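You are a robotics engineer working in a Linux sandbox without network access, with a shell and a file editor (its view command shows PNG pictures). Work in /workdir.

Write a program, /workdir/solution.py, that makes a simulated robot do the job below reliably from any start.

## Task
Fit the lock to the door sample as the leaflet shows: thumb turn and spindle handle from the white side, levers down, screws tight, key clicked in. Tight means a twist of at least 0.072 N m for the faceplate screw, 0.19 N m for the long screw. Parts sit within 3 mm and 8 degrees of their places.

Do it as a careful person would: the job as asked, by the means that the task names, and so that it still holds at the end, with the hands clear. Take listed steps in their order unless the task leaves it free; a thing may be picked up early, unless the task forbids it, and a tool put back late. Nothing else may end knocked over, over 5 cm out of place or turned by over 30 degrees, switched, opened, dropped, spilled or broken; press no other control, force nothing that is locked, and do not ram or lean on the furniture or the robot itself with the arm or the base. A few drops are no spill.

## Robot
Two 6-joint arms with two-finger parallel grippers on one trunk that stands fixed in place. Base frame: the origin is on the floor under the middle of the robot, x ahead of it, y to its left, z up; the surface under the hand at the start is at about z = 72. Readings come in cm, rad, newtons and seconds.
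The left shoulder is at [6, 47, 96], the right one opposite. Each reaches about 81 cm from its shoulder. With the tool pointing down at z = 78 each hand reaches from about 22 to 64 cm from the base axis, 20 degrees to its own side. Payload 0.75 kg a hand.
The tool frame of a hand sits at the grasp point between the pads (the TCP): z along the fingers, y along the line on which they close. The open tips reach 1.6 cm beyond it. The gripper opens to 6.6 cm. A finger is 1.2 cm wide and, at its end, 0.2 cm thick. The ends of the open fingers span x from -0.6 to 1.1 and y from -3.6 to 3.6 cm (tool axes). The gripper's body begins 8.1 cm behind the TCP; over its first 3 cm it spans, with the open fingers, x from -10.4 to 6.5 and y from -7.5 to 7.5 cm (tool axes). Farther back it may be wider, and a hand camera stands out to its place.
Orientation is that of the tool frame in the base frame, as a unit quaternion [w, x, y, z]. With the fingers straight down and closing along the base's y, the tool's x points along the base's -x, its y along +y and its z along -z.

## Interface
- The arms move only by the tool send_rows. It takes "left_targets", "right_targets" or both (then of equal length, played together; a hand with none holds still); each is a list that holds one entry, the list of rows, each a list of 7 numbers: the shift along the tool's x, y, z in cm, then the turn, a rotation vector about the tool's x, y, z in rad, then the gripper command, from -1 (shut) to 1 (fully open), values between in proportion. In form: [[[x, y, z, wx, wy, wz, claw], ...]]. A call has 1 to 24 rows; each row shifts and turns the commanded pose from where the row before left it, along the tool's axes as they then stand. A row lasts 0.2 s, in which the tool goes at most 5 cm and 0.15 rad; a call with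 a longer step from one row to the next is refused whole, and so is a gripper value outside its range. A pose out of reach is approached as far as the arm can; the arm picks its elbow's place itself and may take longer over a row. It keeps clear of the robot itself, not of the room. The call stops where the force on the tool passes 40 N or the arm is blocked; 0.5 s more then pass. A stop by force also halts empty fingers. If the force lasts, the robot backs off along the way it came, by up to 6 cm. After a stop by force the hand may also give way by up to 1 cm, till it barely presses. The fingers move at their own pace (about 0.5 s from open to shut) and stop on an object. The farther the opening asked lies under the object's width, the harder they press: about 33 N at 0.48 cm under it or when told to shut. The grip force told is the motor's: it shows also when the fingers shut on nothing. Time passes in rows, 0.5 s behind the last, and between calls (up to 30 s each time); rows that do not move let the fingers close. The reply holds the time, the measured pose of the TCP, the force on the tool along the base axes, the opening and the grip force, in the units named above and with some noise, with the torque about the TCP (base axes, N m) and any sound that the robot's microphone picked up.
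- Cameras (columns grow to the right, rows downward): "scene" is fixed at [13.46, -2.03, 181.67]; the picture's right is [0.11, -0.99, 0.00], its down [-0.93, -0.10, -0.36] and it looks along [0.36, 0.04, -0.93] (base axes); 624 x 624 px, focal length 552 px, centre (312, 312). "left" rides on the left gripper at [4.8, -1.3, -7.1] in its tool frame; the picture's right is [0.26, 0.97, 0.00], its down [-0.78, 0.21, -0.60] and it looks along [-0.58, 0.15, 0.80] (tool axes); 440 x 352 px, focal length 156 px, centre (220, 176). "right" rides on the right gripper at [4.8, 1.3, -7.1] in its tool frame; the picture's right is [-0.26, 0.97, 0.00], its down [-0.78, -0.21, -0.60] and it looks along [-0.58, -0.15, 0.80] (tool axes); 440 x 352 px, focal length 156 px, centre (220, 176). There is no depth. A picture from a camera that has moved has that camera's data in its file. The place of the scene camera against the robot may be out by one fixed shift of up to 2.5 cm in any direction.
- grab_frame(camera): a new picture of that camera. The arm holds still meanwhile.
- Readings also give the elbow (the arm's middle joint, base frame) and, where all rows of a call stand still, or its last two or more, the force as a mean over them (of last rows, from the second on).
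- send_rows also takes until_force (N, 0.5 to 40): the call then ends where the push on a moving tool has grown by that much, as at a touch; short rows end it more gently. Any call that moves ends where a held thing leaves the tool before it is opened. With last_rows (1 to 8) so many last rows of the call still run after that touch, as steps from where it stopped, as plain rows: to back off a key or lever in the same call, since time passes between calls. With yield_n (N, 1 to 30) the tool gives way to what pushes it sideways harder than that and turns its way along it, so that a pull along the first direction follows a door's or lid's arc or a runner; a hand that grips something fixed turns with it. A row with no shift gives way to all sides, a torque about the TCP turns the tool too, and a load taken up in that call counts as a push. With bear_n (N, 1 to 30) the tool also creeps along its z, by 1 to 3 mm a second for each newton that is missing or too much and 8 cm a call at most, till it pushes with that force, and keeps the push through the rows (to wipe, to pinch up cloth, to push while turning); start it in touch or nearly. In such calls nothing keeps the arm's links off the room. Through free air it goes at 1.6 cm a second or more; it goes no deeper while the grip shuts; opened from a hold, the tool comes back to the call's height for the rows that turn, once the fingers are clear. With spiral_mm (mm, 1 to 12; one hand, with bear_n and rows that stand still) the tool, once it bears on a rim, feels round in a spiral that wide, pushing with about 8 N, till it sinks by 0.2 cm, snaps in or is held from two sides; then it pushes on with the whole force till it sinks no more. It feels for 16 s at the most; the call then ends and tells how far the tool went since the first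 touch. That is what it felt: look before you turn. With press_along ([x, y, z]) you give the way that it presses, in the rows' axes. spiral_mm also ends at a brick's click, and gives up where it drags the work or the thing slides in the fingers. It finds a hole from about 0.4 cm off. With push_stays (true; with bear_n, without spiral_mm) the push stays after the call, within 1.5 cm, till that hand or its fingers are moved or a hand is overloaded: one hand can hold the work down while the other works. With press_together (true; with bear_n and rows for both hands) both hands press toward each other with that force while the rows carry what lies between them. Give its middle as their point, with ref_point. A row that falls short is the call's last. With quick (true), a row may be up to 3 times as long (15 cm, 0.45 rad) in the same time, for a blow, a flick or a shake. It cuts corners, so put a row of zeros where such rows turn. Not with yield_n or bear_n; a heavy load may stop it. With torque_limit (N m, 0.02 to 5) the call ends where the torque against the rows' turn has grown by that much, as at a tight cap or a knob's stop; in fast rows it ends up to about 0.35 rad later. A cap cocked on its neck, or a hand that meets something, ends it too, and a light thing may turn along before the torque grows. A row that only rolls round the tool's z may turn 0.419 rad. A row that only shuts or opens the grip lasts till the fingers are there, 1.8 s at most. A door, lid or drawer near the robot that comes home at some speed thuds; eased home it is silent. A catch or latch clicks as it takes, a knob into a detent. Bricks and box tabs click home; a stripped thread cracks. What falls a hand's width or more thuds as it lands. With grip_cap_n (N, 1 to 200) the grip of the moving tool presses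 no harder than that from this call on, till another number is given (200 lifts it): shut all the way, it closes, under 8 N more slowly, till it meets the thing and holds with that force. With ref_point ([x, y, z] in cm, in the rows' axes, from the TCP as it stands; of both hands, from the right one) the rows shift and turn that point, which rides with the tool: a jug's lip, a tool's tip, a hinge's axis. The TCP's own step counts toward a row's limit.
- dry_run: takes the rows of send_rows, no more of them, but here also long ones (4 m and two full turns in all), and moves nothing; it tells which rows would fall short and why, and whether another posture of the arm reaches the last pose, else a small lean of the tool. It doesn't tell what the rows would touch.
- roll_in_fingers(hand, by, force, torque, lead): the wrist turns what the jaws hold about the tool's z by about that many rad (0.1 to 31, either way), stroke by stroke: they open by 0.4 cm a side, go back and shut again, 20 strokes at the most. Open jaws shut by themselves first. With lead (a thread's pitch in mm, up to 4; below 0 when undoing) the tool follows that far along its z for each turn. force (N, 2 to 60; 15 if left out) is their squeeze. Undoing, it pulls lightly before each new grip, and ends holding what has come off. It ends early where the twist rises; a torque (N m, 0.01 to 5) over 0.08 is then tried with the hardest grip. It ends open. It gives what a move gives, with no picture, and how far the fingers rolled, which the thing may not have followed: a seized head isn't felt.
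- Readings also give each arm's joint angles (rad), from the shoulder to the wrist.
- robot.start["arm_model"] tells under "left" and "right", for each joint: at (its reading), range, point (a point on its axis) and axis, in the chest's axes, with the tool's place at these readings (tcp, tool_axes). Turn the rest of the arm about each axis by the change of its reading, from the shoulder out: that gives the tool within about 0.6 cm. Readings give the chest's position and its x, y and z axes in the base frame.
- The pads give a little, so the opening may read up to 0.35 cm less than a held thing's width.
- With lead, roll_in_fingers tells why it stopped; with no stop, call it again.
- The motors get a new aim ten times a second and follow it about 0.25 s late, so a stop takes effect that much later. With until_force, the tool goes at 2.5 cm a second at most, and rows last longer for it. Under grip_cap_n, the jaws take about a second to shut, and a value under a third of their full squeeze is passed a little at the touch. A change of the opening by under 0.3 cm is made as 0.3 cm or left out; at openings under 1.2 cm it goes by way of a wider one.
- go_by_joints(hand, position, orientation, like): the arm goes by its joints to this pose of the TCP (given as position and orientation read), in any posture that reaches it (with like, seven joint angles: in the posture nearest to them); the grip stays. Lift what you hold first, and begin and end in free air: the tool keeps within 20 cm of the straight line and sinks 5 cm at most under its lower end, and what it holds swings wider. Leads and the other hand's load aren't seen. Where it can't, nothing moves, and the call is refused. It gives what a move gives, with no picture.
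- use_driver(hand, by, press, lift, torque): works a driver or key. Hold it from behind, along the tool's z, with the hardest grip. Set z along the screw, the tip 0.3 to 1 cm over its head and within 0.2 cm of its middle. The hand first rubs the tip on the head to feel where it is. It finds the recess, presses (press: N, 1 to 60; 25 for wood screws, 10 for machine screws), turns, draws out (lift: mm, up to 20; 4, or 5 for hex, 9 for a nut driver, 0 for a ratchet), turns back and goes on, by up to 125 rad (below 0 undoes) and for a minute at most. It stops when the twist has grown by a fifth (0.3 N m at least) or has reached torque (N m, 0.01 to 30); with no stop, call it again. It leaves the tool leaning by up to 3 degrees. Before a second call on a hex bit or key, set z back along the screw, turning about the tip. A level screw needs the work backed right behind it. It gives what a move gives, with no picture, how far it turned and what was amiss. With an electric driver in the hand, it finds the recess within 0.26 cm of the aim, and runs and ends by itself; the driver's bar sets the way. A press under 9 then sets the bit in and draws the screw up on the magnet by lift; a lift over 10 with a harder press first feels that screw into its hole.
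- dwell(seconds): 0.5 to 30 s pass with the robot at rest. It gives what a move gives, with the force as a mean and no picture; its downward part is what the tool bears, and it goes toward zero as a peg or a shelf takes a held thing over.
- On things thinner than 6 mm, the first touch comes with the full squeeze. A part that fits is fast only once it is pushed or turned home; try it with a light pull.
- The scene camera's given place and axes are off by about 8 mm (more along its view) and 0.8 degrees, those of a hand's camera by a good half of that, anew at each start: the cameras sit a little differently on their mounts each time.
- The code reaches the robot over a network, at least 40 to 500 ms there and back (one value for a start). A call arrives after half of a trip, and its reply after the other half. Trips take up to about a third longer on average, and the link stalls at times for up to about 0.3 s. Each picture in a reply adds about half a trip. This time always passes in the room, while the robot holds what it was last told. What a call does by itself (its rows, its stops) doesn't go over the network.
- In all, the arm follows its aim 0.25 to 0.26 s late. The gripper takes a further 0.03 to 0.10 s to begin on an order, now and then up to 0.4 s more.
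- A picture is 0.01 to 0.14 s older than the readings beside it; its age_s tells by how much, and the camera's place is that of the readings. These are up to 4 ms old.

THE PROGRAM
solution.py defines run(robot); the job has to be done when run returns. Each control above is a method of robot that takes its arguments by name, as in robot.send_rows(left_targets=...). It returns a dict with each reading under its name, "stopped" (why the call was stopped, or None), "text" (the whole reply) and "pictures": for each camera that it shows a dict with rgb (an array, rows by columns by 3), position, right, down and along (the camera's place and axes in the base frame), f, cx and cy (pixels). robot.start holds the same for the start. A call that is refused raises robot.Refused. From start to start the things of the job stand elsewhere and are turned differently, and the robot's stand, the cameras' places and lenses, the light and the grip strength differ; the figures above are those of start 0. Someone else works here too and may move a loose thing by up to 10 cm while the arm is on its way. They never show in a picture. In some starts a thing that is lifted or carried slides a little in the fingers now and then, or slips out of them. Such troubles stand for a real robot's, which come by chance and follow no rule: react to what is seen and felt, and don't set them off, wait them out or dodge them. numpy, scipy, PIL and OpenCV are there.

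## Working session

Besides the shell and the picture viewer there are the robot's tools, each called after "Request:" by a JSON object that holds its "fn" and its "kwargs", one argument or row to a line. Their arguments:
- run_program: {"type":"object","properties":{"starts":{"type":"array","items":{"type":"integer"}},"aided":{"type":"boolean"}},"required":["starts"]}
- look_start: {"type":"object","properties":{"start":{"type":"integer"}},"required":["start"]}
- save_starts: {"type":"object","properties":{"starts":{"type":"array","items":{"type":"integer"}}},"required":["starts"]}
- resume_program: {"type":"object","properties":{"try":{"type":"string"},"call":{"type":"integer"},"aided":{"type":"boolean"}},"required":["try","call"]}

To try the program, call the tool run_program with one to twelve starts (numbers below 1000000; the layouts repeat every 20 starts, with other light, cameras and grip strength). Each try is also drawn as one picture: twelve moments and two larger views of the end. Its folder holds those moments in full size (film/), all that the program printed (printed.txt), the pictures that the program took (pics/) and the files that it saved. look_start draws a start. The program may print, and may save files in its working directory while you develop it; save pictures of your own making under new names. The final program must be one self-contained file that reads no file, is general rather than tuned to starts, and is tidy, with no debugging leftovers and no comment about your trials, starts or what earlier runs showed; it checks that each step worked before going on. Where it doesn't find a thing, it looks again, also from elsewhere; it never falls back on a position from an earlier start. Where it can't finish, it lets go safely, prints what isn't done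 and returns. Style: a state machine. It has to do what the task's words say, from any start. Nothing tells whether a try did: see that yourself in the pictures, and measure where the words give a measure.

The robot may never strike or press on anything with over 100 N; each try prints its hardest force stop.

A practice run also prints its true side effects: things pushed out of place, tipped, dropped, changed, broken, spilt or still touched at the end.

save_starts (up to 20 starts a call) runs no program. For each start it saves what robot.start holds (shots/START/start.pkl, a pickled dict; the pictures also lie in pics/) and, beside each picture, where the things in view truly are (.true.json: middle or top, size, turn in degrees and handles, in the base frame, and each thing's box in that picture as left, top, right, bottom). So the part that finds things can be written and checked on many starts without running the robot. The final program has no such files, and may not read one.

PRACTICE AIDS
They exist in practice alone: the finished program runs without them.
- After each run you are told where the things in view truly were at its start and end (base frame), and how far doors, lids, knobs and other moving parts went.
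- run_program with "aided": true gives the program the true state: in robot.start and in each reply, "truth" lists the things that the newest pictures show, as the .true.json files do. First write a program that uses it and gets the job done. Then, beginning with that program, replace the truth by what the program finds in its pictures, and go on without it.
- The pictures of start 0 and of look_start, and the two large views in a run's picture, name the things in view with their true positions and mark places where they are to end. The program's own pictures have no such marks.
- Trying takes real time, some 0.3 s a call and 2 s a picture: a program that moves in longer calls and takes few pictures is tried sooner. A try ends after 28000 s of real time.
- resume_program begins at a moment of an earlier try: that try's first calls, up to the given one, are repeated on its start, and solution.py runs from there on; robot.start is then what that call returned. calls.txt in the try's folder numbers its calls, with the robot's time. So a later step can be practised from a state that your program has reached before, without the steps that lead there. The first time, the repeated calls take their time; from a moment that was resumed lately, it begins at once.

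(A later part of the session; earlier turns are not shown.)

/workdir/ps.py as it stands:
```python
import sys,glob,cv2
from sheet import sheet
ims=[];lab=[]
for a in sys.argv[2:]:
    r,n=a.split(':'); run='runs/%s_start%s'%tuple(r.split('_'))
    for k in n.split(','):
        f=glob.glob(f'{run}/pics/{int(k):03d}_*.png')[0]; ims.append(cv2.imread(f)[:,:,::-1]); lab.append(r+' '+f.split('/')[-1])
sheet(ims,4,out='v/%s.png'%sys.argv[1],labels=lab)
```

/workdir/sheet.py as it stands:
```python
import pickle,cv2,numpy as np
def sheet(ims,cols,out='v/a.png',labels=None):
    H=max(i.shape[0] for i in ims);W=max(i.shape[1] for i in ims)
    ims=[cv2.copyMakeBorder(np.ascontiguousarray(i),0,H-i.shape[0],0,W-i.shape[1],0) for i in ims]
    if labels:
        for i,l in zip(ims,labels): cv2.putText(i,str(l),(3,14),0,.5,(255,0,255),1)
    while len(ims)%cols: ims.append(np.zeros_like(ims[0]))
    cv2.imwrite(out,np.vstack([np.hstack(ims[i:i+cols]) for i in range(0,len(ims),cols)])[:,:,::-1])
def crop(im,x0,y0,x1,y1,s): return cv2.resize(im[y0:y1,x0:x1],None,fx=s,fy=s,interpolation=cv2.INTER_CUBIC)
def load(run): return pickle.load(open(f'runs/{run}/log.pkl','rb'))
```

```bash
cd /workdir; awk '$2>965 && $2<1160' runs/148_start520/calls.txt | tr '\n' ';'; echo; ls runs/148_start520/pics | grep png | tail -130 | tr '\n' ' '; echo; ls runs/148_start528/pics | grep png | tail -12 | tr '\n' ' '
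```

```text
463 965.5 s send_rows;464 967.0 s send_rows;465 969.0 s send_rows;466 969.5 s grab_frame;467 974.0 s send_rows;468 974.3 s grab_frame;469 982.1 s send_rows;470 985.6 s send_rows;471 987.1 s send_rows;472 991.8 s send_rows;473 992.2 s grab_frame;474 994.4 s send_rows;475 994.8 s grab_frame;476 996.9 s send_rows;477 998.3 s send_rows;478 999.8 s send_rows;479 1002.0 s send_rows;480 1002.4 s grab_frame;481 1005.3 s send_rows;482 1010.8 s send_rows;483 1012.4 s send_rows;484 1016.5 s send_rows;485 1016.9 s grab_frame;486 1017.5 s grab_frame;487 1019.6 s send_rows;488 1020.0 s grab_frame;489 1020.6 s grab_frame;490 1022.7 s send_rows;491 1024.2 s send_rows;492 1025.6 s send_rows;493 1027.7 s send_rows;494 1028.1 s grab_frame;495 1028.6 s grab_frame;496 1034.0 s send_rows;497 1039.7 s send_rows;498 1045.5 s send_rows;499 1049.8 s send_rows;500 1051.1 s send_rows;501 1056.9 s send_rows;502 1058.6 s send_rows;503 1059.0 s grab_frame;504 1059.6 s grab_frame;505 1062.1 s go_by_joints;506 1063.2 s go_by_joints;507 1064.3 s go_by_joints;508 1066.4 s send_rows;509 1072.1 s send_rows;510 1073.6 s send_rows;511 1078.0 s send_rows;512 1078.4 s grab_frame;513 1079.0 s grab_frame;514 1093.5 s send_rows;515 1093.9 s grab_frame;516 1099.0 s send_rows;517 1100.7 s send_rows;518 1106.5 s send_rows;519 1112.2 s send_rows;520 1117.9 s send_rows;521 1119.2 s send_rows;522 1120.5 s send_rows;523 1126.2 s send_rows;524 1129.5 s send_rows;525 1129.9 s grab_frame;526 1130.5 s grab_frame;527 1132.7 s go_by_joints;528 1133.8 s go_by_joints;529 1136.7 s send_rows;530 1137.9 s go_by_joints;531 1139.0 s go_by_joints;532 1140.1 s go_by_joints;533 1145.8 s send_rows;534 1147.9 s send_rows;535 1149.0 s go_by_joints;536 1150.6 s send_rows;537 1152.7 s send_rows;538 1157.7 s send_rows;
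278_right.png 279_left.png 286_right.png 287_left.png 293_right.png 294_left.png 317_right.png 318_left.png 320_right.png 321_left.png 342_right.png 343_right.png 345_right.png 364_right.png 366_left.png 372_left.png 374_left.png 379_left.png 384_left.png 385_right.png 387_left.png 388_right.png 405_left.png 406_right.png 410_left.png 411_right.png 414_right.png 420_right.png 422_right.png 429_right.png 434_right.png 435_left.png 437_right.png 438_left.png 454_right.png 455_left.png 458_right.png 462_right.png 464_right.png 469_right.png 474_right.png 475_left.png 477_right.png 478_left.png 495_right.png 496_right.png 498_right.png 517_right.png 519_left.png 525_left.png 527_left.png 532_left.png 537_right.png 538_left.png 540_right.png 541_left.png 546_right.png 547_left.png 556_left.png 557_right.png 565_right.png 566_left.png 569_left.png 579_left.png 580_right.png 595_left.png 598_right.png 602_left.png 604_left.png 606_left.png 608_left.png 610_left.png 614_right.png 616_right.png 619_right.png 621_right.png 623_right.png 627_left.png 629_left.png 631_left.png 633_left.png 635_left.png 639_right.png 641_right.png 643_right.png 645_right.png 647_right.png 655_left.png 658_right.png 662_left.png 664_left.png 666_left.png 668_left.png 670_left.png 674_right.png 676_right.png 678_right.png 680_right.png 682_right.png 687_left.png 689_left.png 691_left.png 693_left.png 695_left.png 699_right.png 701_right.png 703_right.png 705_right.png 707_right.png 714_left.png 717_right.png 722_left.png 724_left.png 726_left.png 728_left.png 730_left.png 734_right.png 736_right.png 738_right.png 740_right.png 742_right.png 749_left.png 752_right.png 757_right.png 764_left.png 767_right.png 775_right.png 777_right.png 803_left.png 806_right.png 
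745_right.png 746_left.png 748_right.png 749_left.png 767_right.png 768_left.png 772_right.png 773_left.png 780_right.png 783_right.png 805_left.png 808_right.png 
```

```bash
cd /workdir; python3 ps.py a 148_520:527,532,537,538,540,541,546,547,556,557,565,566,569,579,580,595 && python3 ps.py b 148_528:745,746,772,773,780,783,805,808 148_520:602,614,655,658,749,752,757,777
```

```text
(no output)
```

View /workdir/v/a.png

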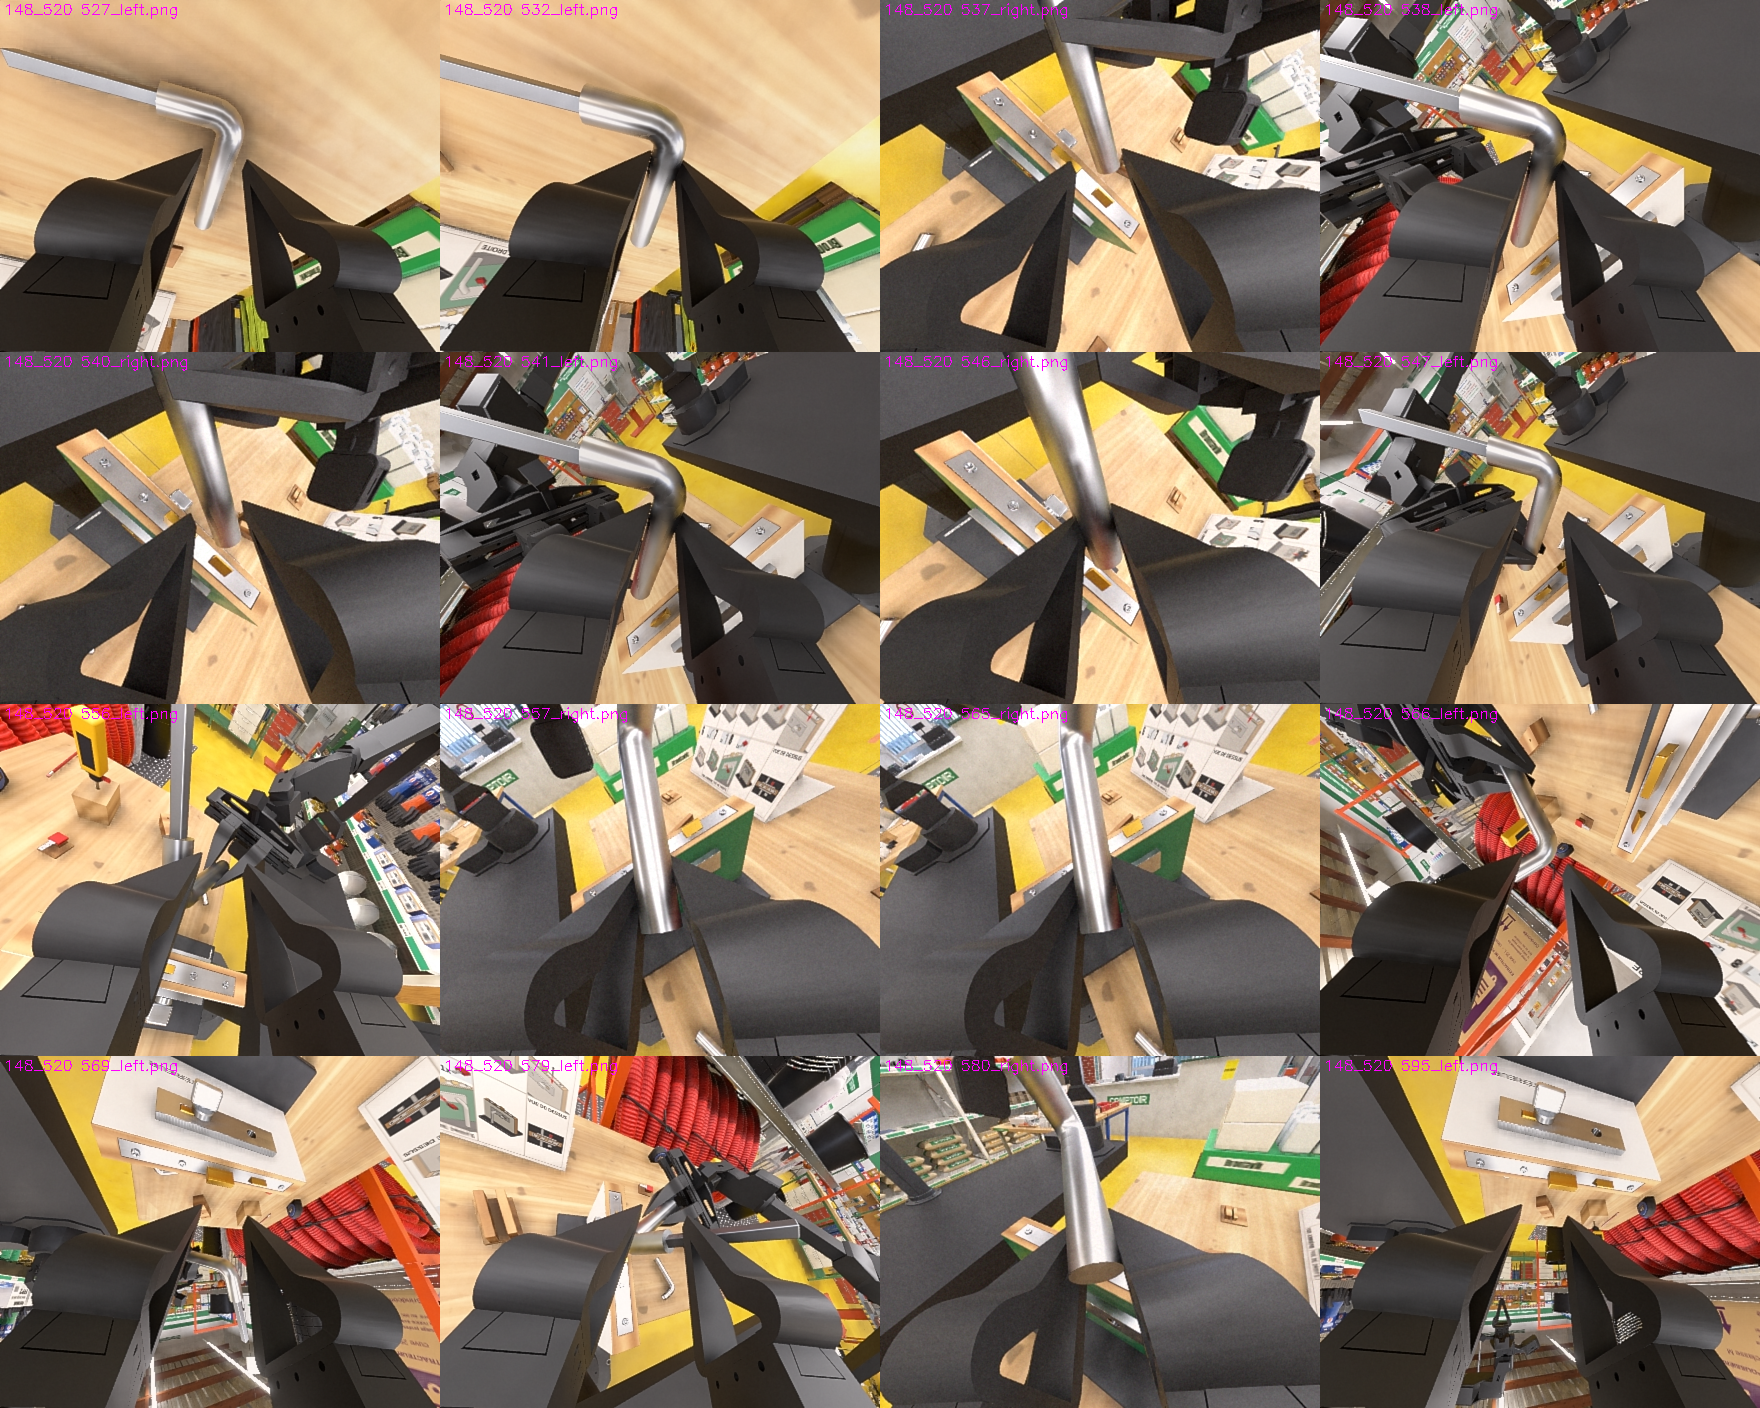

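View /workdir/v/b.png

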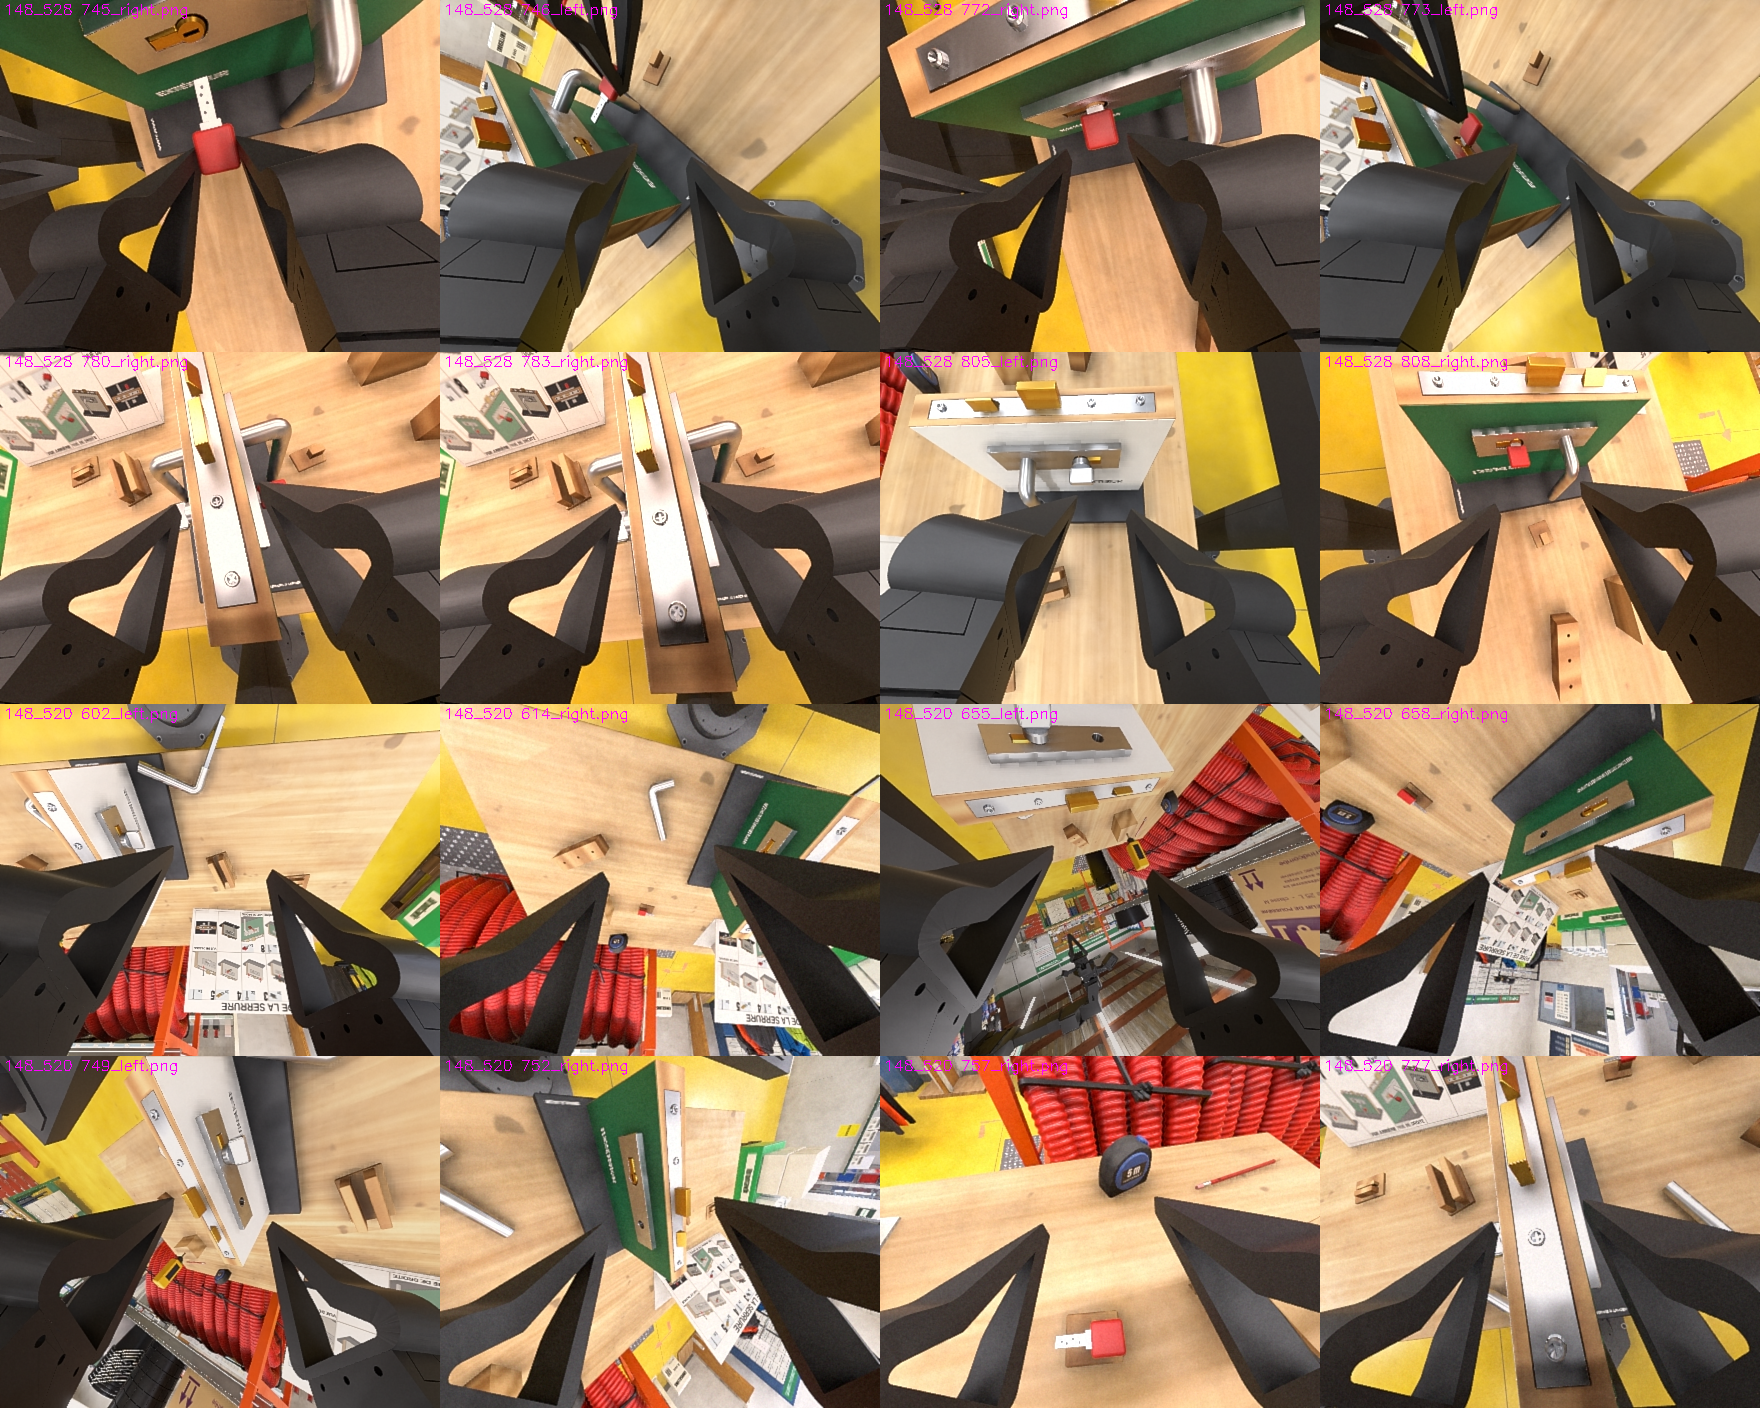

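```bash
cd /workdir; cat src/60_grasps.py src/45_search.py src/50_scene.py
```

```text
# ----------------------------------------------------------------------------
# Grasps: which to take, and how to change one by way of the other hand.
# ----------------------------------------------------------------------------

STANDOFF = 3.5
GRASP = np.dtype([("pose", float, (4, 4)), ("width", float), ("opening", float), ("cost", float), ("final", bool)])


def pinches(point, normal, width, costs, depth=1.0, is_round=False, step=10, final=False):
    """Grasps all round a point, which lies so deep between the fingers. They close along the normal, or
    across it if it is a round bar's axis; `costs` tells for each angle by which they may come askew.
    A final grasp is one with which the part can be put in."""
    skews, angles, sides = (v.ravel() for v in np.meshgrid(list(costs), np.arange(0, 360, step), (1, -1)))
    frame = axes(normal, X if abs(normal[0]) < 0.9 else Y)
    z = (frame @ spin(2, angles * DEG) @ spin(1, -skews * DEG))[..., 0]
    y = sides[:, None] * unit(np.cross(normal, z) if is_round else normal - z * (z @ normal)[:, None])
    grasps = np.zeros(len(z), GRASP)
    grasps["pose"] = np.eye(4)
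    grasps["pose"][:, :3, :3] = np.stack([np.cross(y, z), y, z], 2)
    grasps["pose"][:, :3, 3] = point - grasps["pose"][:, :3, :3] @ [FINGERTIP[0], 0, depth]
    grasps["width"], grasps["opening"], grasps["final"] = width, min(1.1 * width + 1.1, 6.6), final
    grasps["cost"] = [costs[skew] for skew in skews]
    return grasps


def askew(most, step, price, base=0.0):
    return {angle: base + price * abs(angle) for angle in range(-most, most + 1, step)}


def leading(point, way, width, depth=1.0):
    """Final grasps that lead a part along a level way: square to it, from above and behind, the camera on top."""
    grasps = pinches(point, X, width, askew(8, 4, 0.15), depth, step=5, final=True)
    up, along = grasps["pose"][:, 2, 0], grasps["pose"][:, :3, 2]
    pitch = np.arctan2(-along[:, 2], along @ way) / DEG
    grasps["cost"] += 0.05 * np.abs(pitch - 35)
    return grasps[(up > 0) & (pitch > 18) & (pitch < 62)]


class Part(Thing):
    """A thing that the hands can take with these grasps. It is so heavy about its centre, and may lie
    on the bench in these stances."""

    def __init__(self, scene, name, shape, grasps, stances, weight=0.0, centre=(0, 0, 0)):
        super().__init__(scene, name, shape)
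        self.stances, self.weight, self.centre = stances, weight, centre
        self.taken, self.mishaps = None, 0      # the last grasp, and the troubles since it was picked up
        grasps = np.concatenate(grasps)
        path = np.stack([grasps["pose"] @ pose(-back * Z) for back in (0, 1, 2, STANDOFF)])
        room = gaps(hands(path, grasps["opening"]), HAND_RADII, shape.solids).min(0)
        grasps["cost"] += 2 * np.maximum(0.5 - room, 0)
        self.grasps = grasps[room > 0.1]

    @property
    def bearer(self):
        return next((arm for arm in self.scene.arms if arm.load is self), None)

    @property
    def held(self):
        """The grasp as it is now, in an array of one."""
        grasps = np.array([self.taken])
        grasps["pose"] = inverse(self.local)
        grasps["final"] = self.grasps["final"][self.like(grasps[0], 22)].any()
        return grasps

    @contextmanager
    def trying(self, grasp):
        """A grasp with which something fails stays dearer, so that the next attempt differs."""
        alike = self.like(grasp, 15)
        self.grasps["cost"][alike] += 1
        yield
        self.grasps["cost"][alike] -= 1

    def like(self, grasp, angle):
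        """Which of the part's grasps lie near to this one."""
        change = inverse(grasp["pose"]) @ self.grasps["pose"]
        return ((np.linalg.norm(change[:, :3, 3], axis=1) < 1.2)
                & (np.trace(change, axis1=1, axis2=2) > 2 + 2 * np.cos(angle * DEG)))


def rate(arm, part, grasps, places, least=0.0, without=()):
    """For each grasp: how well the arm can follow the part through these places and draw back from
    the last, and the postures for that."""
    poses = grasps["pose"]
    joints = arm.solve(np.stack([*(where @ poses for where in places), places[-1] @ poses @ pose(-STANDOFF * Z)], 1))
    valid = (leeway(joints).min(-1) > 0.02) & (np.nan_to_num(np.abs(np.diff(joints, axis=-2))).max((-1, -2)) < 1.2)
    gap = np.full(valid.shape, -1.0)
    if valid.any():
        openings = grasps["opening"][np.nonzero(valid)[1], None]
        gap[valid] = arm.clearance(joints[valid], [part, *without], openings, laden=False, alone=True).min(-1)
    merit = np.where(gap > least, ease(joints).min(-1) + 2 * np.minimum(gap, 0.5) + 0.5 * np.minimum(gap, 2), -np.inf)
    return merit.max(0) - grasps["cost"], joints[merit.argmax(0), np.arange(len(grasps))]


def best_of(merits, count):
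    order = np.argsort(-merits)[:count]
    return order[np.isfinite(merits[order])]


def concord(these, those):
    """For each pair of grasps, how well two hands can be at a part by them at once, both shut and open."""
    angle = np.arccos(np.clip(these["pose"][:, :3, 2] @ those["pose"][:, :3, 2].T, -1, 1)) / DEG
    room = np.where(angle > 85, 2.5, 0)
    for jaws in ("width", "opening"):
        others = hands(those["pose"], those[jaws])
        for row, hand in zip(room, hands(these["pose"], these[jaws])):
            apart = row > 0.5
            distances = (cdist(others[apart].reshape(-1, 3), hand) - HAND_RADII).min(1)
            row[apart] = np.minimum((distances.reshape(-1, len(HAND_RADII)) - HAND_RADII).min(1), row[apart])
    return np.where(room > 0.5, room + 2 * np.minimum(room, 1) - 0.02 * np.abs(angle - 120), -np.inf)


def meeting(part, giver, held, grasp):
    """Postures in which one hand shows the part and the other stands before it, if it can be with
    both cameras looking down and a heavy part upright; and their merit."""
    count, taker = 5000, giver.other
    places = np.tile(np.eye(4), (count, 1, 1))
    places[:, :3, :3] = Rotation.from_quat(RANDOM.normal(size=(count, 4))).as_matrix()
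    middles = RANDOM.uniform((37, -12, 94), (48, 12, 110), (count, 3))
    places[:, :3, 3] = middles - places[:, :3, :3] @ (held["pose"][:3, 3] + grasp["pose"][:3, 3]) / 2
    merit, choices = -0.04 * (middles[:, 2] - 94) + 8 * (part.weight > 2) * (places[:, 2, 2] - 1), []
    for arm, tools in ((giver, places[:, None] @ held["pose"]),
                       (taker, places[:, None] @ grasp["pose"] @ [np.eye(4), pose(-STANDOFF * Z)])):
        joints = arm.solve(tools)
        merits = np.where(leeway(joints).min(-1) > 0.08, ease(joints).min(-1), -np.inf)
        choices.append(joints[merits.argmax(0), np.arange(count)])
        merit += merits.max(0) + 3 * np.minimum(-(tools[:, 0] @ arm.camera.local)[:, 2, 2], 0.75)
    for i in best_of(merit, 40):
        showing, taking = choices[0][i, 0], choices[1][i]
        (first, radii), (second, _) = (giver.balls(showing, held["opening"], False),
                                       taker.balls(taking[0], grasp["opening"], False))
        balls = part.shape.balls(places[i])
        if min(giver.clearance(showing, [part], laden=False, alone=True),
               taker.clearance(taking, [part], laden=False, alone=True).min(),
               gaps(balls[:, :3], balls[:, 3], part.scene.solids([part]))) > 2.5 \
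                and (cdist(first, second) - radii - radii[:, None]).min() > 0.6:
            return merit[i], showing, taking[1]
    return -np.inf, None, None


def relay(part, bearer, starts, start_merits, arm, end_merits):
    """The best row of grasps, hand after hand, from one of the starts to a good one of the arm."""
    first, last = best_of(start_merits, 80), best_of(end_merits, 20)
    if not len(first) or not len(last):
        return None
    starts, ends = starts[first], part.grasps[last]
    if bearer is not arm:
        merit = start_merits[first, None] + concord(starts, ends) + end_merits[last]
        rows = [(merit.flat[k], [starts[k // len(ends)], ends[k % len(ends)]]) for k in best_of(merit.ravel(), 10)]
    else:
        before = start_merits[first, None] + concord(starts, part.grasps)
        after = end_merits[last, None] + concord(ends, part.grasps)
        merit = before.max(0) + after.max(0) - part.grasps["cost"]
        rows = [(merit[k], [starts[before[:, k].argmax()], part.grasps[k], ends[after[:, k].argmax()]])
                for k in best_of(merit, 40)[::2]]
    arms = [bearer, bearer.other]
    merits = np.array([merit + sum(meeting(part, *step)[0] for step in zip(arms, row, row[1:])) for merit, row in rows])
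    return next((rows[k][1] for k in best_of(merits, 1)), None)


class Course:
    """The straight way by which a part goes home. Seats and way are in the frame of the parent, and each seat
    may have a cost; the part's tip comes to the hole when it is `entry` short of its seat."""

    def __init__(self, part, parent, seats, way, tip, entry, hover=2.5, snaps=False, costs=0):
        self.part, self.parent, self.seats, self.seat, self.snaps = part, parent, seats, seats[0], snaps
        self.along, self.tip, self.entry, self.hover = way, np.array(tip, float), entry, entry + hover
        self.trim, self.costs = np.zeros(6), np.reshape(costs, (-1, 1))

    @property
    def way(self):
        return self.parent.pose[:3, :3] @ self.along

    @property
    def frame(self):
        return axes(self.way, X)

    def place(self, short, seat=None):
        return self.parent.pose @ pose(-short * self.along) @ (self.seat if seat is None else seat)

    def tool(self, short, aside=(0, 0)):
        return shifted(self.place(short) @ inverse(self.part.local), self.frame[:, :2] @ aside)

    def miss(self):
        """Where the tip is against its seat: across the way in two directions, and along it."""
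        return (place(self.part.pose, self.tip) - place(self.place(0), self.tip)) @ self.frame

    @property
    def short(self):
        return -self.miss()[2]

    @property
    def astray(self):
        return np.linalg.norm(self.miss()[:2])

    @property
    def engaged(self):
        """Whether the tip is in the hole."""
        return self.part.known and self.astray < 0.7 and -1.5 < self.short < self.entry - 0.3

    def is_home(self, near=0.3):
        """Whether the part has snapped in, if it is one that does, or else lies so near to its seat."""
        return self.part.scene.snapped and self.short < 0.8 if self.snaps else self.short < near

    def rate(self, arm, grasps, least=0.0):
        """For each grasp the merit of the best seat, that seat's number, and the posture before it."""
        final, counts = grasps["final"], (len(self.seats), len(grasps))
        merits, joints = np.full(counts, -np.inf), np.zeros((*counts, 5, 6))
        for i, seat in enumerate(self.seats):
            places = [self.place(short, seat) for short in (self.hover, self.entry, self.entry / 2, 0)]
            merits[i, final], joints[i, final] = rate(arm, self.part, grasps[final], places, least)
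        merits -= self.costs
        best = merits.argmax(0)
        return merits.max(0), best, joints[best, np.arange(len(grasps)), 0]


# ----------------------------------------------------------------------------
# Search: where on the bench a shape stands, by its colours and then by its edges.
# ----------------------------------------------------------------------------

WOOD_TONE = np.array([0.17, 0.23])      # the usual logarithms of red to green and of green to blue


def lattice(low, high, step):
    xs, ys = (np.arange(a, b + step / 2, step) for a, b in zip(low, high))
    return np.stack([*np.meshgrid(xs, ys, indexing="ij"), np.zeros((len(xs), len(ys)))], 2)


def ramp(value, none, full):
    return np.clip((value - none) / (full - none), 0, 1)


def tones(picture):
    """How much redder and yellower than the bench's wood each pixel is. Where a channel is
    overexposed, it is taken to be as bright as it would be on wood or on grey."""
    rgb = cv2.GaussianBlur(picture.rgb, (0, 0), 0.7)
    ratios, blown = -np.diff(np.log(rgb + 10)), ramp(rgb, 243, 253)
    pixels, _ = picture.project(lattice((34, 20), (66, 46), 1) * [1, np.sign(picture.eye[1]), 1] + BENCH * Z)
    u, v = pixels[picture.shows(pixels)].astype(int).T
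    wood = ratios[v, u] + blown[v, u, :2] * np.maximum(WOOD_TONE - ratios[v, u], 0)
    redness, yellowness = np.moveaxis(ratios - np.median(np.vstack([WOOD_TONE, wood]), 0), 2, 0)
    yellowness += blown[..., 1] * (1 - 0.35 * blown[..., 2]) * np.maximum(-yellowness, 0)
    redness += blown[..., 0] * np.maximum(0.7 * np.minimum(yellowness, 0) - redness, 0)
    return redness, yellowness


def colours(picture):
    """How much each pixel looks like each of the COLOURS."""
    redness, yellowness = tones(picture)
    red, green = ramp(redness - 0.4 * yellowness, 0.27, 0.47), ramp(redness, -0.29, -0.52)
    yellow = ramp(yellowness - 1.2 * redness, 0.13, 0.3) * (1 - green)
    grey = ramp(np.maximum(redness / 0.15, yellowness / 0.21), -0.2, -0.5) * (1 - green)
    return np.dstack([np.maximum(1 - grey - yellow - red - green, 0), grey, yellow, red, green]).astype(np.float32)


class Search:
    """Pictures of the whole bench, less what the known solids take up or hide."""
    GRAIN, MARGIN = 0.5, 60
    RANGE = 15      # a shape can be told from so many times its size away
    PLACES = lattice((22, -62), (96, 62), GRAIN)

    def __init__(self, pictures, solids):
        self.pictures, self.solids, self.charts = pictures, solids, {}
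        self.colours = [colours(picture) for picture in pictures]

    def chart(self, height):
        """The colours of all places at a height over the bench, by the pictures that show them."""
        if height not in self.charts:
            points, total, weights = self.PLACES + (BENCH + height) * Z, 0.02, 0.1
            for picture, shares in zip(self.pictures, self.colours):
                pixels, _ = picture.project(points)
                shown = picture.shows(pixels)
                shown[shown] = ~hidden(picture.eye, points[shown], self.solids, inset=-0.5)
                seen = np.zeros((*shown.shape, len(COLOURS)), np.float32)
                seen[shown] = shares[tuple(np.round(pixels[shown][:, ::-1]).astype(int).T)]
                seen[..., 1:] = 0.4 * seen[..., 1:] + 0.6 * cv2.dilate(seen[..., 1:], None)
                weight = (shown * 900 / ((points - picture.eye) ** 2).sum(2))[..., None]
                total, weights = total + weight * seen, weights + weight
            chart = cv2.GaussianBlur((total / weights).astype(np.float32), (0, 0), 0.7)
            layers = np.moveaxis(chart, 2, 0)
            self.charts[height] = [np.pad(layer, self.MARGIN, constant_values=0.2) for layer in layers]
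        return self.charts[height]

    def match(self, spots, angle):
        """For each place, how well the spots of every colour fit there when turned by an angle."""
        rows, columns = self.PLACES.shape[:2]
        corners = np.round(spots[:, :2] @ turn(angle * Z)[:2, :2].T / self.GRAIN).astype(int) + self.MARGIN
        layers = np.array([self.chart(round(2 * height) / 2)[int(colour)][i:i + rows, j:j + columns]
                           for (i, j), (height, colour) in zip(corners, spots[:, 2:])])
        return np.prod([layers[spots[:, 3] == colour].mean(0) + 0.05 for colour in set(spots[:, 3])], 0)

    def leads(self, shape, stance, swing):
        """Merits and poses at which the shape's colours show, with wood around them. A stance is a pose
        over the origin, from which the shape may be turned by the swing either way."""
        spots = np.column_stack([place(stance, shape.spots[:, :3]), shape.spots[:, 3]])
        around = lattice((-25, -25), (25, 25), self.GRAIN).reshape(-1, 3) + spots[:, 2].min() * Z
        around = around[np.abs(gaps(around[:, None], 0, shape.solids_at(stance)) - 1.5) < 0.25]
        around = np.pad(RANDOM.permutation(around)[:40], ((0, 0), (0, 1)))
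        middle, angles = spots.mean(0) * [1, 1, 0, 0], np.arange(-swing, swing + 1, 6) * DEG
        merits = np.array([self.match(spots - middle, angle) * self.match(around - middle, angle) for angle in angles])
        nearest = np.min([np.linalg.norm(self.PLACES + BENCH * Z - view.eye, axis=2) for view in self.pictures], 0)
        merits *= (self.PLACES[..., 0] > BENCH_EDGE) & (nearest < self.RANGE * np.ptp(shape.spots[:, :3], axis=0).max())
        for _ in range(6):
            k, i, j = np.unravel_index(merits.argmax(), merits.shape)
            spot = pose(self.PLACES[i, j] + BENCH * Z, turn(angles[k] * Z))
            yield merits[k, i, j], spot @ shifted(stance, -middle[:3])
            merits[np.cos(angles - angles[k]) > 0.9, max(i - 6, 0):i + 7, max(j - 6, 0):j + 7] = 0

    def confirm(self, shape, where, covariance, apart):
        """The shape's fit to the two pictures that show most of it; they may disagree by `apart`."""
        pictures = sorted(self.pictures, key=lambda view: -Sighting(view, shape, where, self.solids).weights.sum())
        covariance = np.tile(covariance, (2, 2)) + np.kron(np.eye(2), apart)
        return Fitting(pictures[:2], [self.solids] * 2, shape, where, covariance).best()

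    def find(self, guises, apart):
        """The pose at which both colours and edges of one of the guises fit best, if they do."""
        leads = [(merit, where, shape) for shape, stances, swing in guises if len(self.pictures) > 1
                 for stance in stances for merit, where in self.leads(shape, stance, swing)]
        leads.sort(key=lambda lead: -lead[0])
        best, found = 0, None
        for merit, where, shape in leads[:6 * len(guises)]:
            if merit < max(0.5 * leads[0][0], 0.1, best / 0.8):
                break
            size = 0.3 + 0.03 * np.ptp(shape.spots[:, :3], axis=0).max()
            fit = self.confirm(shape, where, doubt([size, size, 0.05], [1, 1, 6]), apart)
            if fit.support + 0.2 * merit > max(0.6, shape.LEAST + 0.1) and merit * fit.support ** 2 > best:
                step = fit.steps(where).reshape(2, 6).mean(0)
                best, found = merit * fit.support ** 2, nudged(where, step * [1, 1, 0, 0, 0, 1])
        for picture in self.pictures:
            picture.maps.clear()
        return found


# ----------------------------------------------------------------------------
# The scene: a tree of frames whose errors one Kalman filter keeps track of.
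# ----------------------------------------------------------------------------

def both(rotation):
    return np.kron(np.eye(2), rotation)


class Frame:
    """A pose relative to a parent frame; its error is a step in the parent's axes."""

    def __init__(self, scene, parent, local, covariance):
        self.scene, self.parent, self.local = scene, parent, local
        self.slot = scene.enrol(self, covariance)

    @property
    def pose(self):
        return self.local if self.parent is None else self.parent.pose @ self.local

    def inherited(self, parent):
        """The parent's axes, and how the errors of the scene move this frame by way of that parent."""
        if parent is None:
            return np.eye(3), np.zeros((6, len(self.scene.covariance)))
        above = parent.pose
        return above[:3, :3], carry(self.pose[:3, 3] - above[:3, 3]) @ parent.effect()

    def own_effect(self):
        return np.eye(6)

    def effect(self, against=None):
        """How the errors of the scene move this frame, in base axes; or move it against another."""
        rotation, result = self.inherited(self.parent)
        result[:, self.slot] += both(rotation) @ self.own_effect()
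        return result if against is None else result - self.inherited(against)[1]

    def correct(self, step):
        self.local = nudged(self.local, step)

    def loosen(self, covariance):
        """Adds doubt, given in the frame's own axes."""
        turned = both(self.local[:3, :3])
        self.scene.covariance[self.slot, self.slot] += turned @ covariance @ turned.T

    def reset(self, parent, local, covariance):
        """Forgets all that was known of the frame."""
        self.parent, self.local = parent, local
        self.scene.covariance[self.slot] = self.scene.covariance[:, self.slot] = 0
        self.loosen(covariance)

    def hand_to(self, parent):
        """From now on the frame moves with another parent."""
        rotation, inherited = self.inherited(parent)
        change = np.eye(len(self.scene.covariance))
        change[self.slot] = both(rotation.T) @ (self.effect() - inherited)
        self.scene.covariance = change @ self.scene.covariance @ change.T
        self.local, self.parent = self.pose if parent is None else inverse(parent.pose) @ self.pose, parent


class Thing(Frame):
    """A frame with a shape. Its play is how it may shift unnoticed, as a covariance in its own axes."""

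    def __init__(self, scene, name, shape):
        super().__init__(scene, None, np.eye(4), doubt(0, 0))
        self.name, self.shape, self.known, self.play = name, shape, False, None

    @property
    def borne(self):
        return [frame for frame in self.scene.frames if frame.parent is self]

    def outline(self, count=24):
        points = self.shape.balls(self.pose)[:, :3]
        return points[::max(1, len(points) // count)]

    def solids(self):
        return self.shape.solids_at(self.pose) if self.known else []


class Scene:
    def __init__(self):
        self.frames, self.arms, self.covariance = [], [], np.zeros((0, 0))
        self.clicks = 0             # how many clicks and snaps have been heard
        self.snapped = False        # whether a snap has been heard, and no pop since
        self.floor = BENCH + 23     # the arms stay above it; it is lowered once all things are found

    def enrol(self, frame, covariance):
        slot = slice(len(self.covariance), len(self.covariance) + 6)
        self.covariance = np.pad(self.covariance, (0, 6))
        self.covariance[slot, slot] = covariance
        self.frames.append(frame)
        return slot

    def solids(self, without=()):
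        return [solid for frame in self.frames if isinstance(frame, Thing) and frame not in without
                for solid in frame.solids()]

    def update(self, effect, prior, step, posterior):
        """Takes in that the errors' effect, which had the prior, is now this step with the posterior."""
        gain = self.covariance @ effect.T @ np.linalg.inv(prior)
        self.covariance -= gain @ (prior - posterior) @ gain.T
        self.covariance = (self.covariance + self.covariance.T) / 2
        for frame in self.frames:
            frame.correct(gain[frame.slot] @ step)

    def tie(self, frame, against, where, covariance):
        """Takes in that a frame lies at a pose, as seen from another, within a covariance in base axes."""
        effect = frame.effect(against)
        spread = effect @ self.covariance @ effect.T
        self.update(effect, spread + covariance, difference(where, frame.pose), np.zeros((6, 6)))

    def fit(self, views, thing, extra=np.zeros((6, 6))):
        """Fits a thing to the arms' pictures near to where it is believed to be; returns also the prior."""
        effect = np.vstack([thing.effect(arm.camera) for arm in views])
        spread = (effect @ self.covariance @ effect.T + np.kron(np.eye(len(views)), doubt(0.015, 0.08))
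                  + np.tile(extra, (len(views), len(views))))
        for arm, picture in views.items():
            picture.camera = arm.camera.pose
        solids = [self.solids(without=[thing]) + arm.other.solids() for arm in views]
        return Fitting(list(views.values()), solids, thing.shape, thing.pose, spread).best(), effect, spread

    def sight(self, views, thing):
        """Learns from a picture of one arm or both where a thing is, also if it has shifted;
        tells whether they showed it."""
        fit, effect, spread = self.fit(views, thing)
        if thing.play is not None and fit.support < 0.78:
            turned = both(thing.pose[:3, :3])
            shift, _, wider = self.fit(views, thing, turned @ thing.play @ turned.T)
            step = shift.steps(thing.pose)
            rarity = min(0.07 + 0.02 * step @ np.linalg.solve(wider, step),
                         0.2 if fit.support > thing.shape.LEAST else 0.1)
            if shift.support > max(fit.support + rarity, thing.shape.LEAST):
                thing.loosen(thing.play)
                fit, spread = shift, wider
        step = fit.steps(thing.pose)
        unmoved = thing.parent is None and step @ np.linalg.solve(spread, step) < 6
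        seen = fit.support >= thing.shape.LEAST - 0.08 * unmoved and fit.extent >= 5
        if seen:
            self.update(effect, spread, step, fit.covariance)
        return seen
```

```bash
cd /workdir; cat e9.py mk.py ld.py; nproc
```

```text
_call8 = Arm.call
def _c8(self, method, **k):
    before = [a.tool.pose for a in self.scene.arms]
    r = _call8(self, method, **k)
    if k.get('press_together') or DEV.get('trace'):
        c = DEV['course']; who = [f.name for f in traceback.extract_stack() if f.name in ('bear', 'relax', 'rest', 'grip', 'back_off', 'ease_off', 'withdraw')]
        print(' ~c%d %s %s n%d %s miss %s' % (DEV['calls'], self.name[0], '.'.join(who), len(k.get(self.name + '_targets', [[]])[0]), k.get('bear_n', ''), c.miss()),
              *['| %s %s F%s lag%.1f w%.1f' % (a.name[0], fmt(difference(a.tool.pose, b)), a.force.round(0).astype(int), np.linalg.norm(a.command[:3, 3] - a.measured[:3, 3]), a.opening) for a, b in zip(self.scene.arms, before)])
    return r
Arm.call = _c8
_sq8 = Job.squeeze
def _s8(self, course):
    print(' squeeze', course.part.name, *[desc(a.tool.pose) for a in self.scene.arms], *[a.tool.pose[:3, 3] for a in self.scene.arms]); DEV['trace'] = True
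    return DEV.get('sq', _sq8)(self, course)
Job.squeeze = _s8
_fl8 = Job.fit_level
def _f8(self, *a):
    try: return _fl8(self, *a)
    except Trouble as t:
        if DEV.get('once'): brief('TROUBLE', t); raise SystemExit
        raise
    finally: DEV['trace'] = False
Job.fit_level = _f8
def develop(job): pass
import sys,glob,base64,pickle,re
# mk.py [exp.py] [runs/NNN/ck_name.pkl ...]  -> solution.py ; no args -> final build
src=''.join(open(f).read() for f in sorted(glob.glob('/workdir/src/*.py')))
if len(sys.argv)>1:
    res={}
    for p in sys.argv[2:]:
        if '/' not in p: r,s,n=p.split(':'); p='runs/%03d_start%s/ck_%s.pkl'%(int(r),s,n)
        run,name=re.match(r'(.*)/ck_(.*)\.pkl',p).groups()
        l=[l for l in open(run+'/full.txt') if l.startswith('== '+name+' ')][-1]; print(run,l.strip())
        res[float(re.search(r't=([\d.]+)',l).group(1))]=base64.b64encode(open(p,'rb').read()).decode()
    src+=open('/workdir/hooks.py').read()+'\n\n'+open('/workdir/e0.py').read()+open(sys.argv[1]).read()+'\nRESUME='+repr(res)+'\n'
compile(src,'solution.py','exec'); open('/workdir/solution.py','w').write(src)
import glob,sys
exec(''.join(open(f).read() for f in sorted(glob.glob('/workdir/src/*.py')))+open('/workdir/hooks.py').read(),globals())
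print=_print
def load_ck(p): return unpickle(open(p,'rb').read())['job']
def desc(tool):
    a = tool[:3, 2]; return '%.0f/%.0f%s' % (np.degrees(np.arctan2(a[1], a[0])), np.degrees(np.arcsin(-a[2])), 'u' if tool[2, 0] > 0 else 'd')
_e0=open('/workdir/e0.py').read(); exec(_e0[_e0.index('def reshape'):_e0.index('def logged')],globals())
def job_at(a,state):
    r,s=a.split(':'); job=load_ck('runs/%03d_start%s/ck_%s.pkl'%(int(r),s,state))
    class R: start=pickle.load(open(sorted(glob.glob('shots/*/start.pkl'))[0],'rb'))
    job.robot=R; reshape(job); return job
2
```

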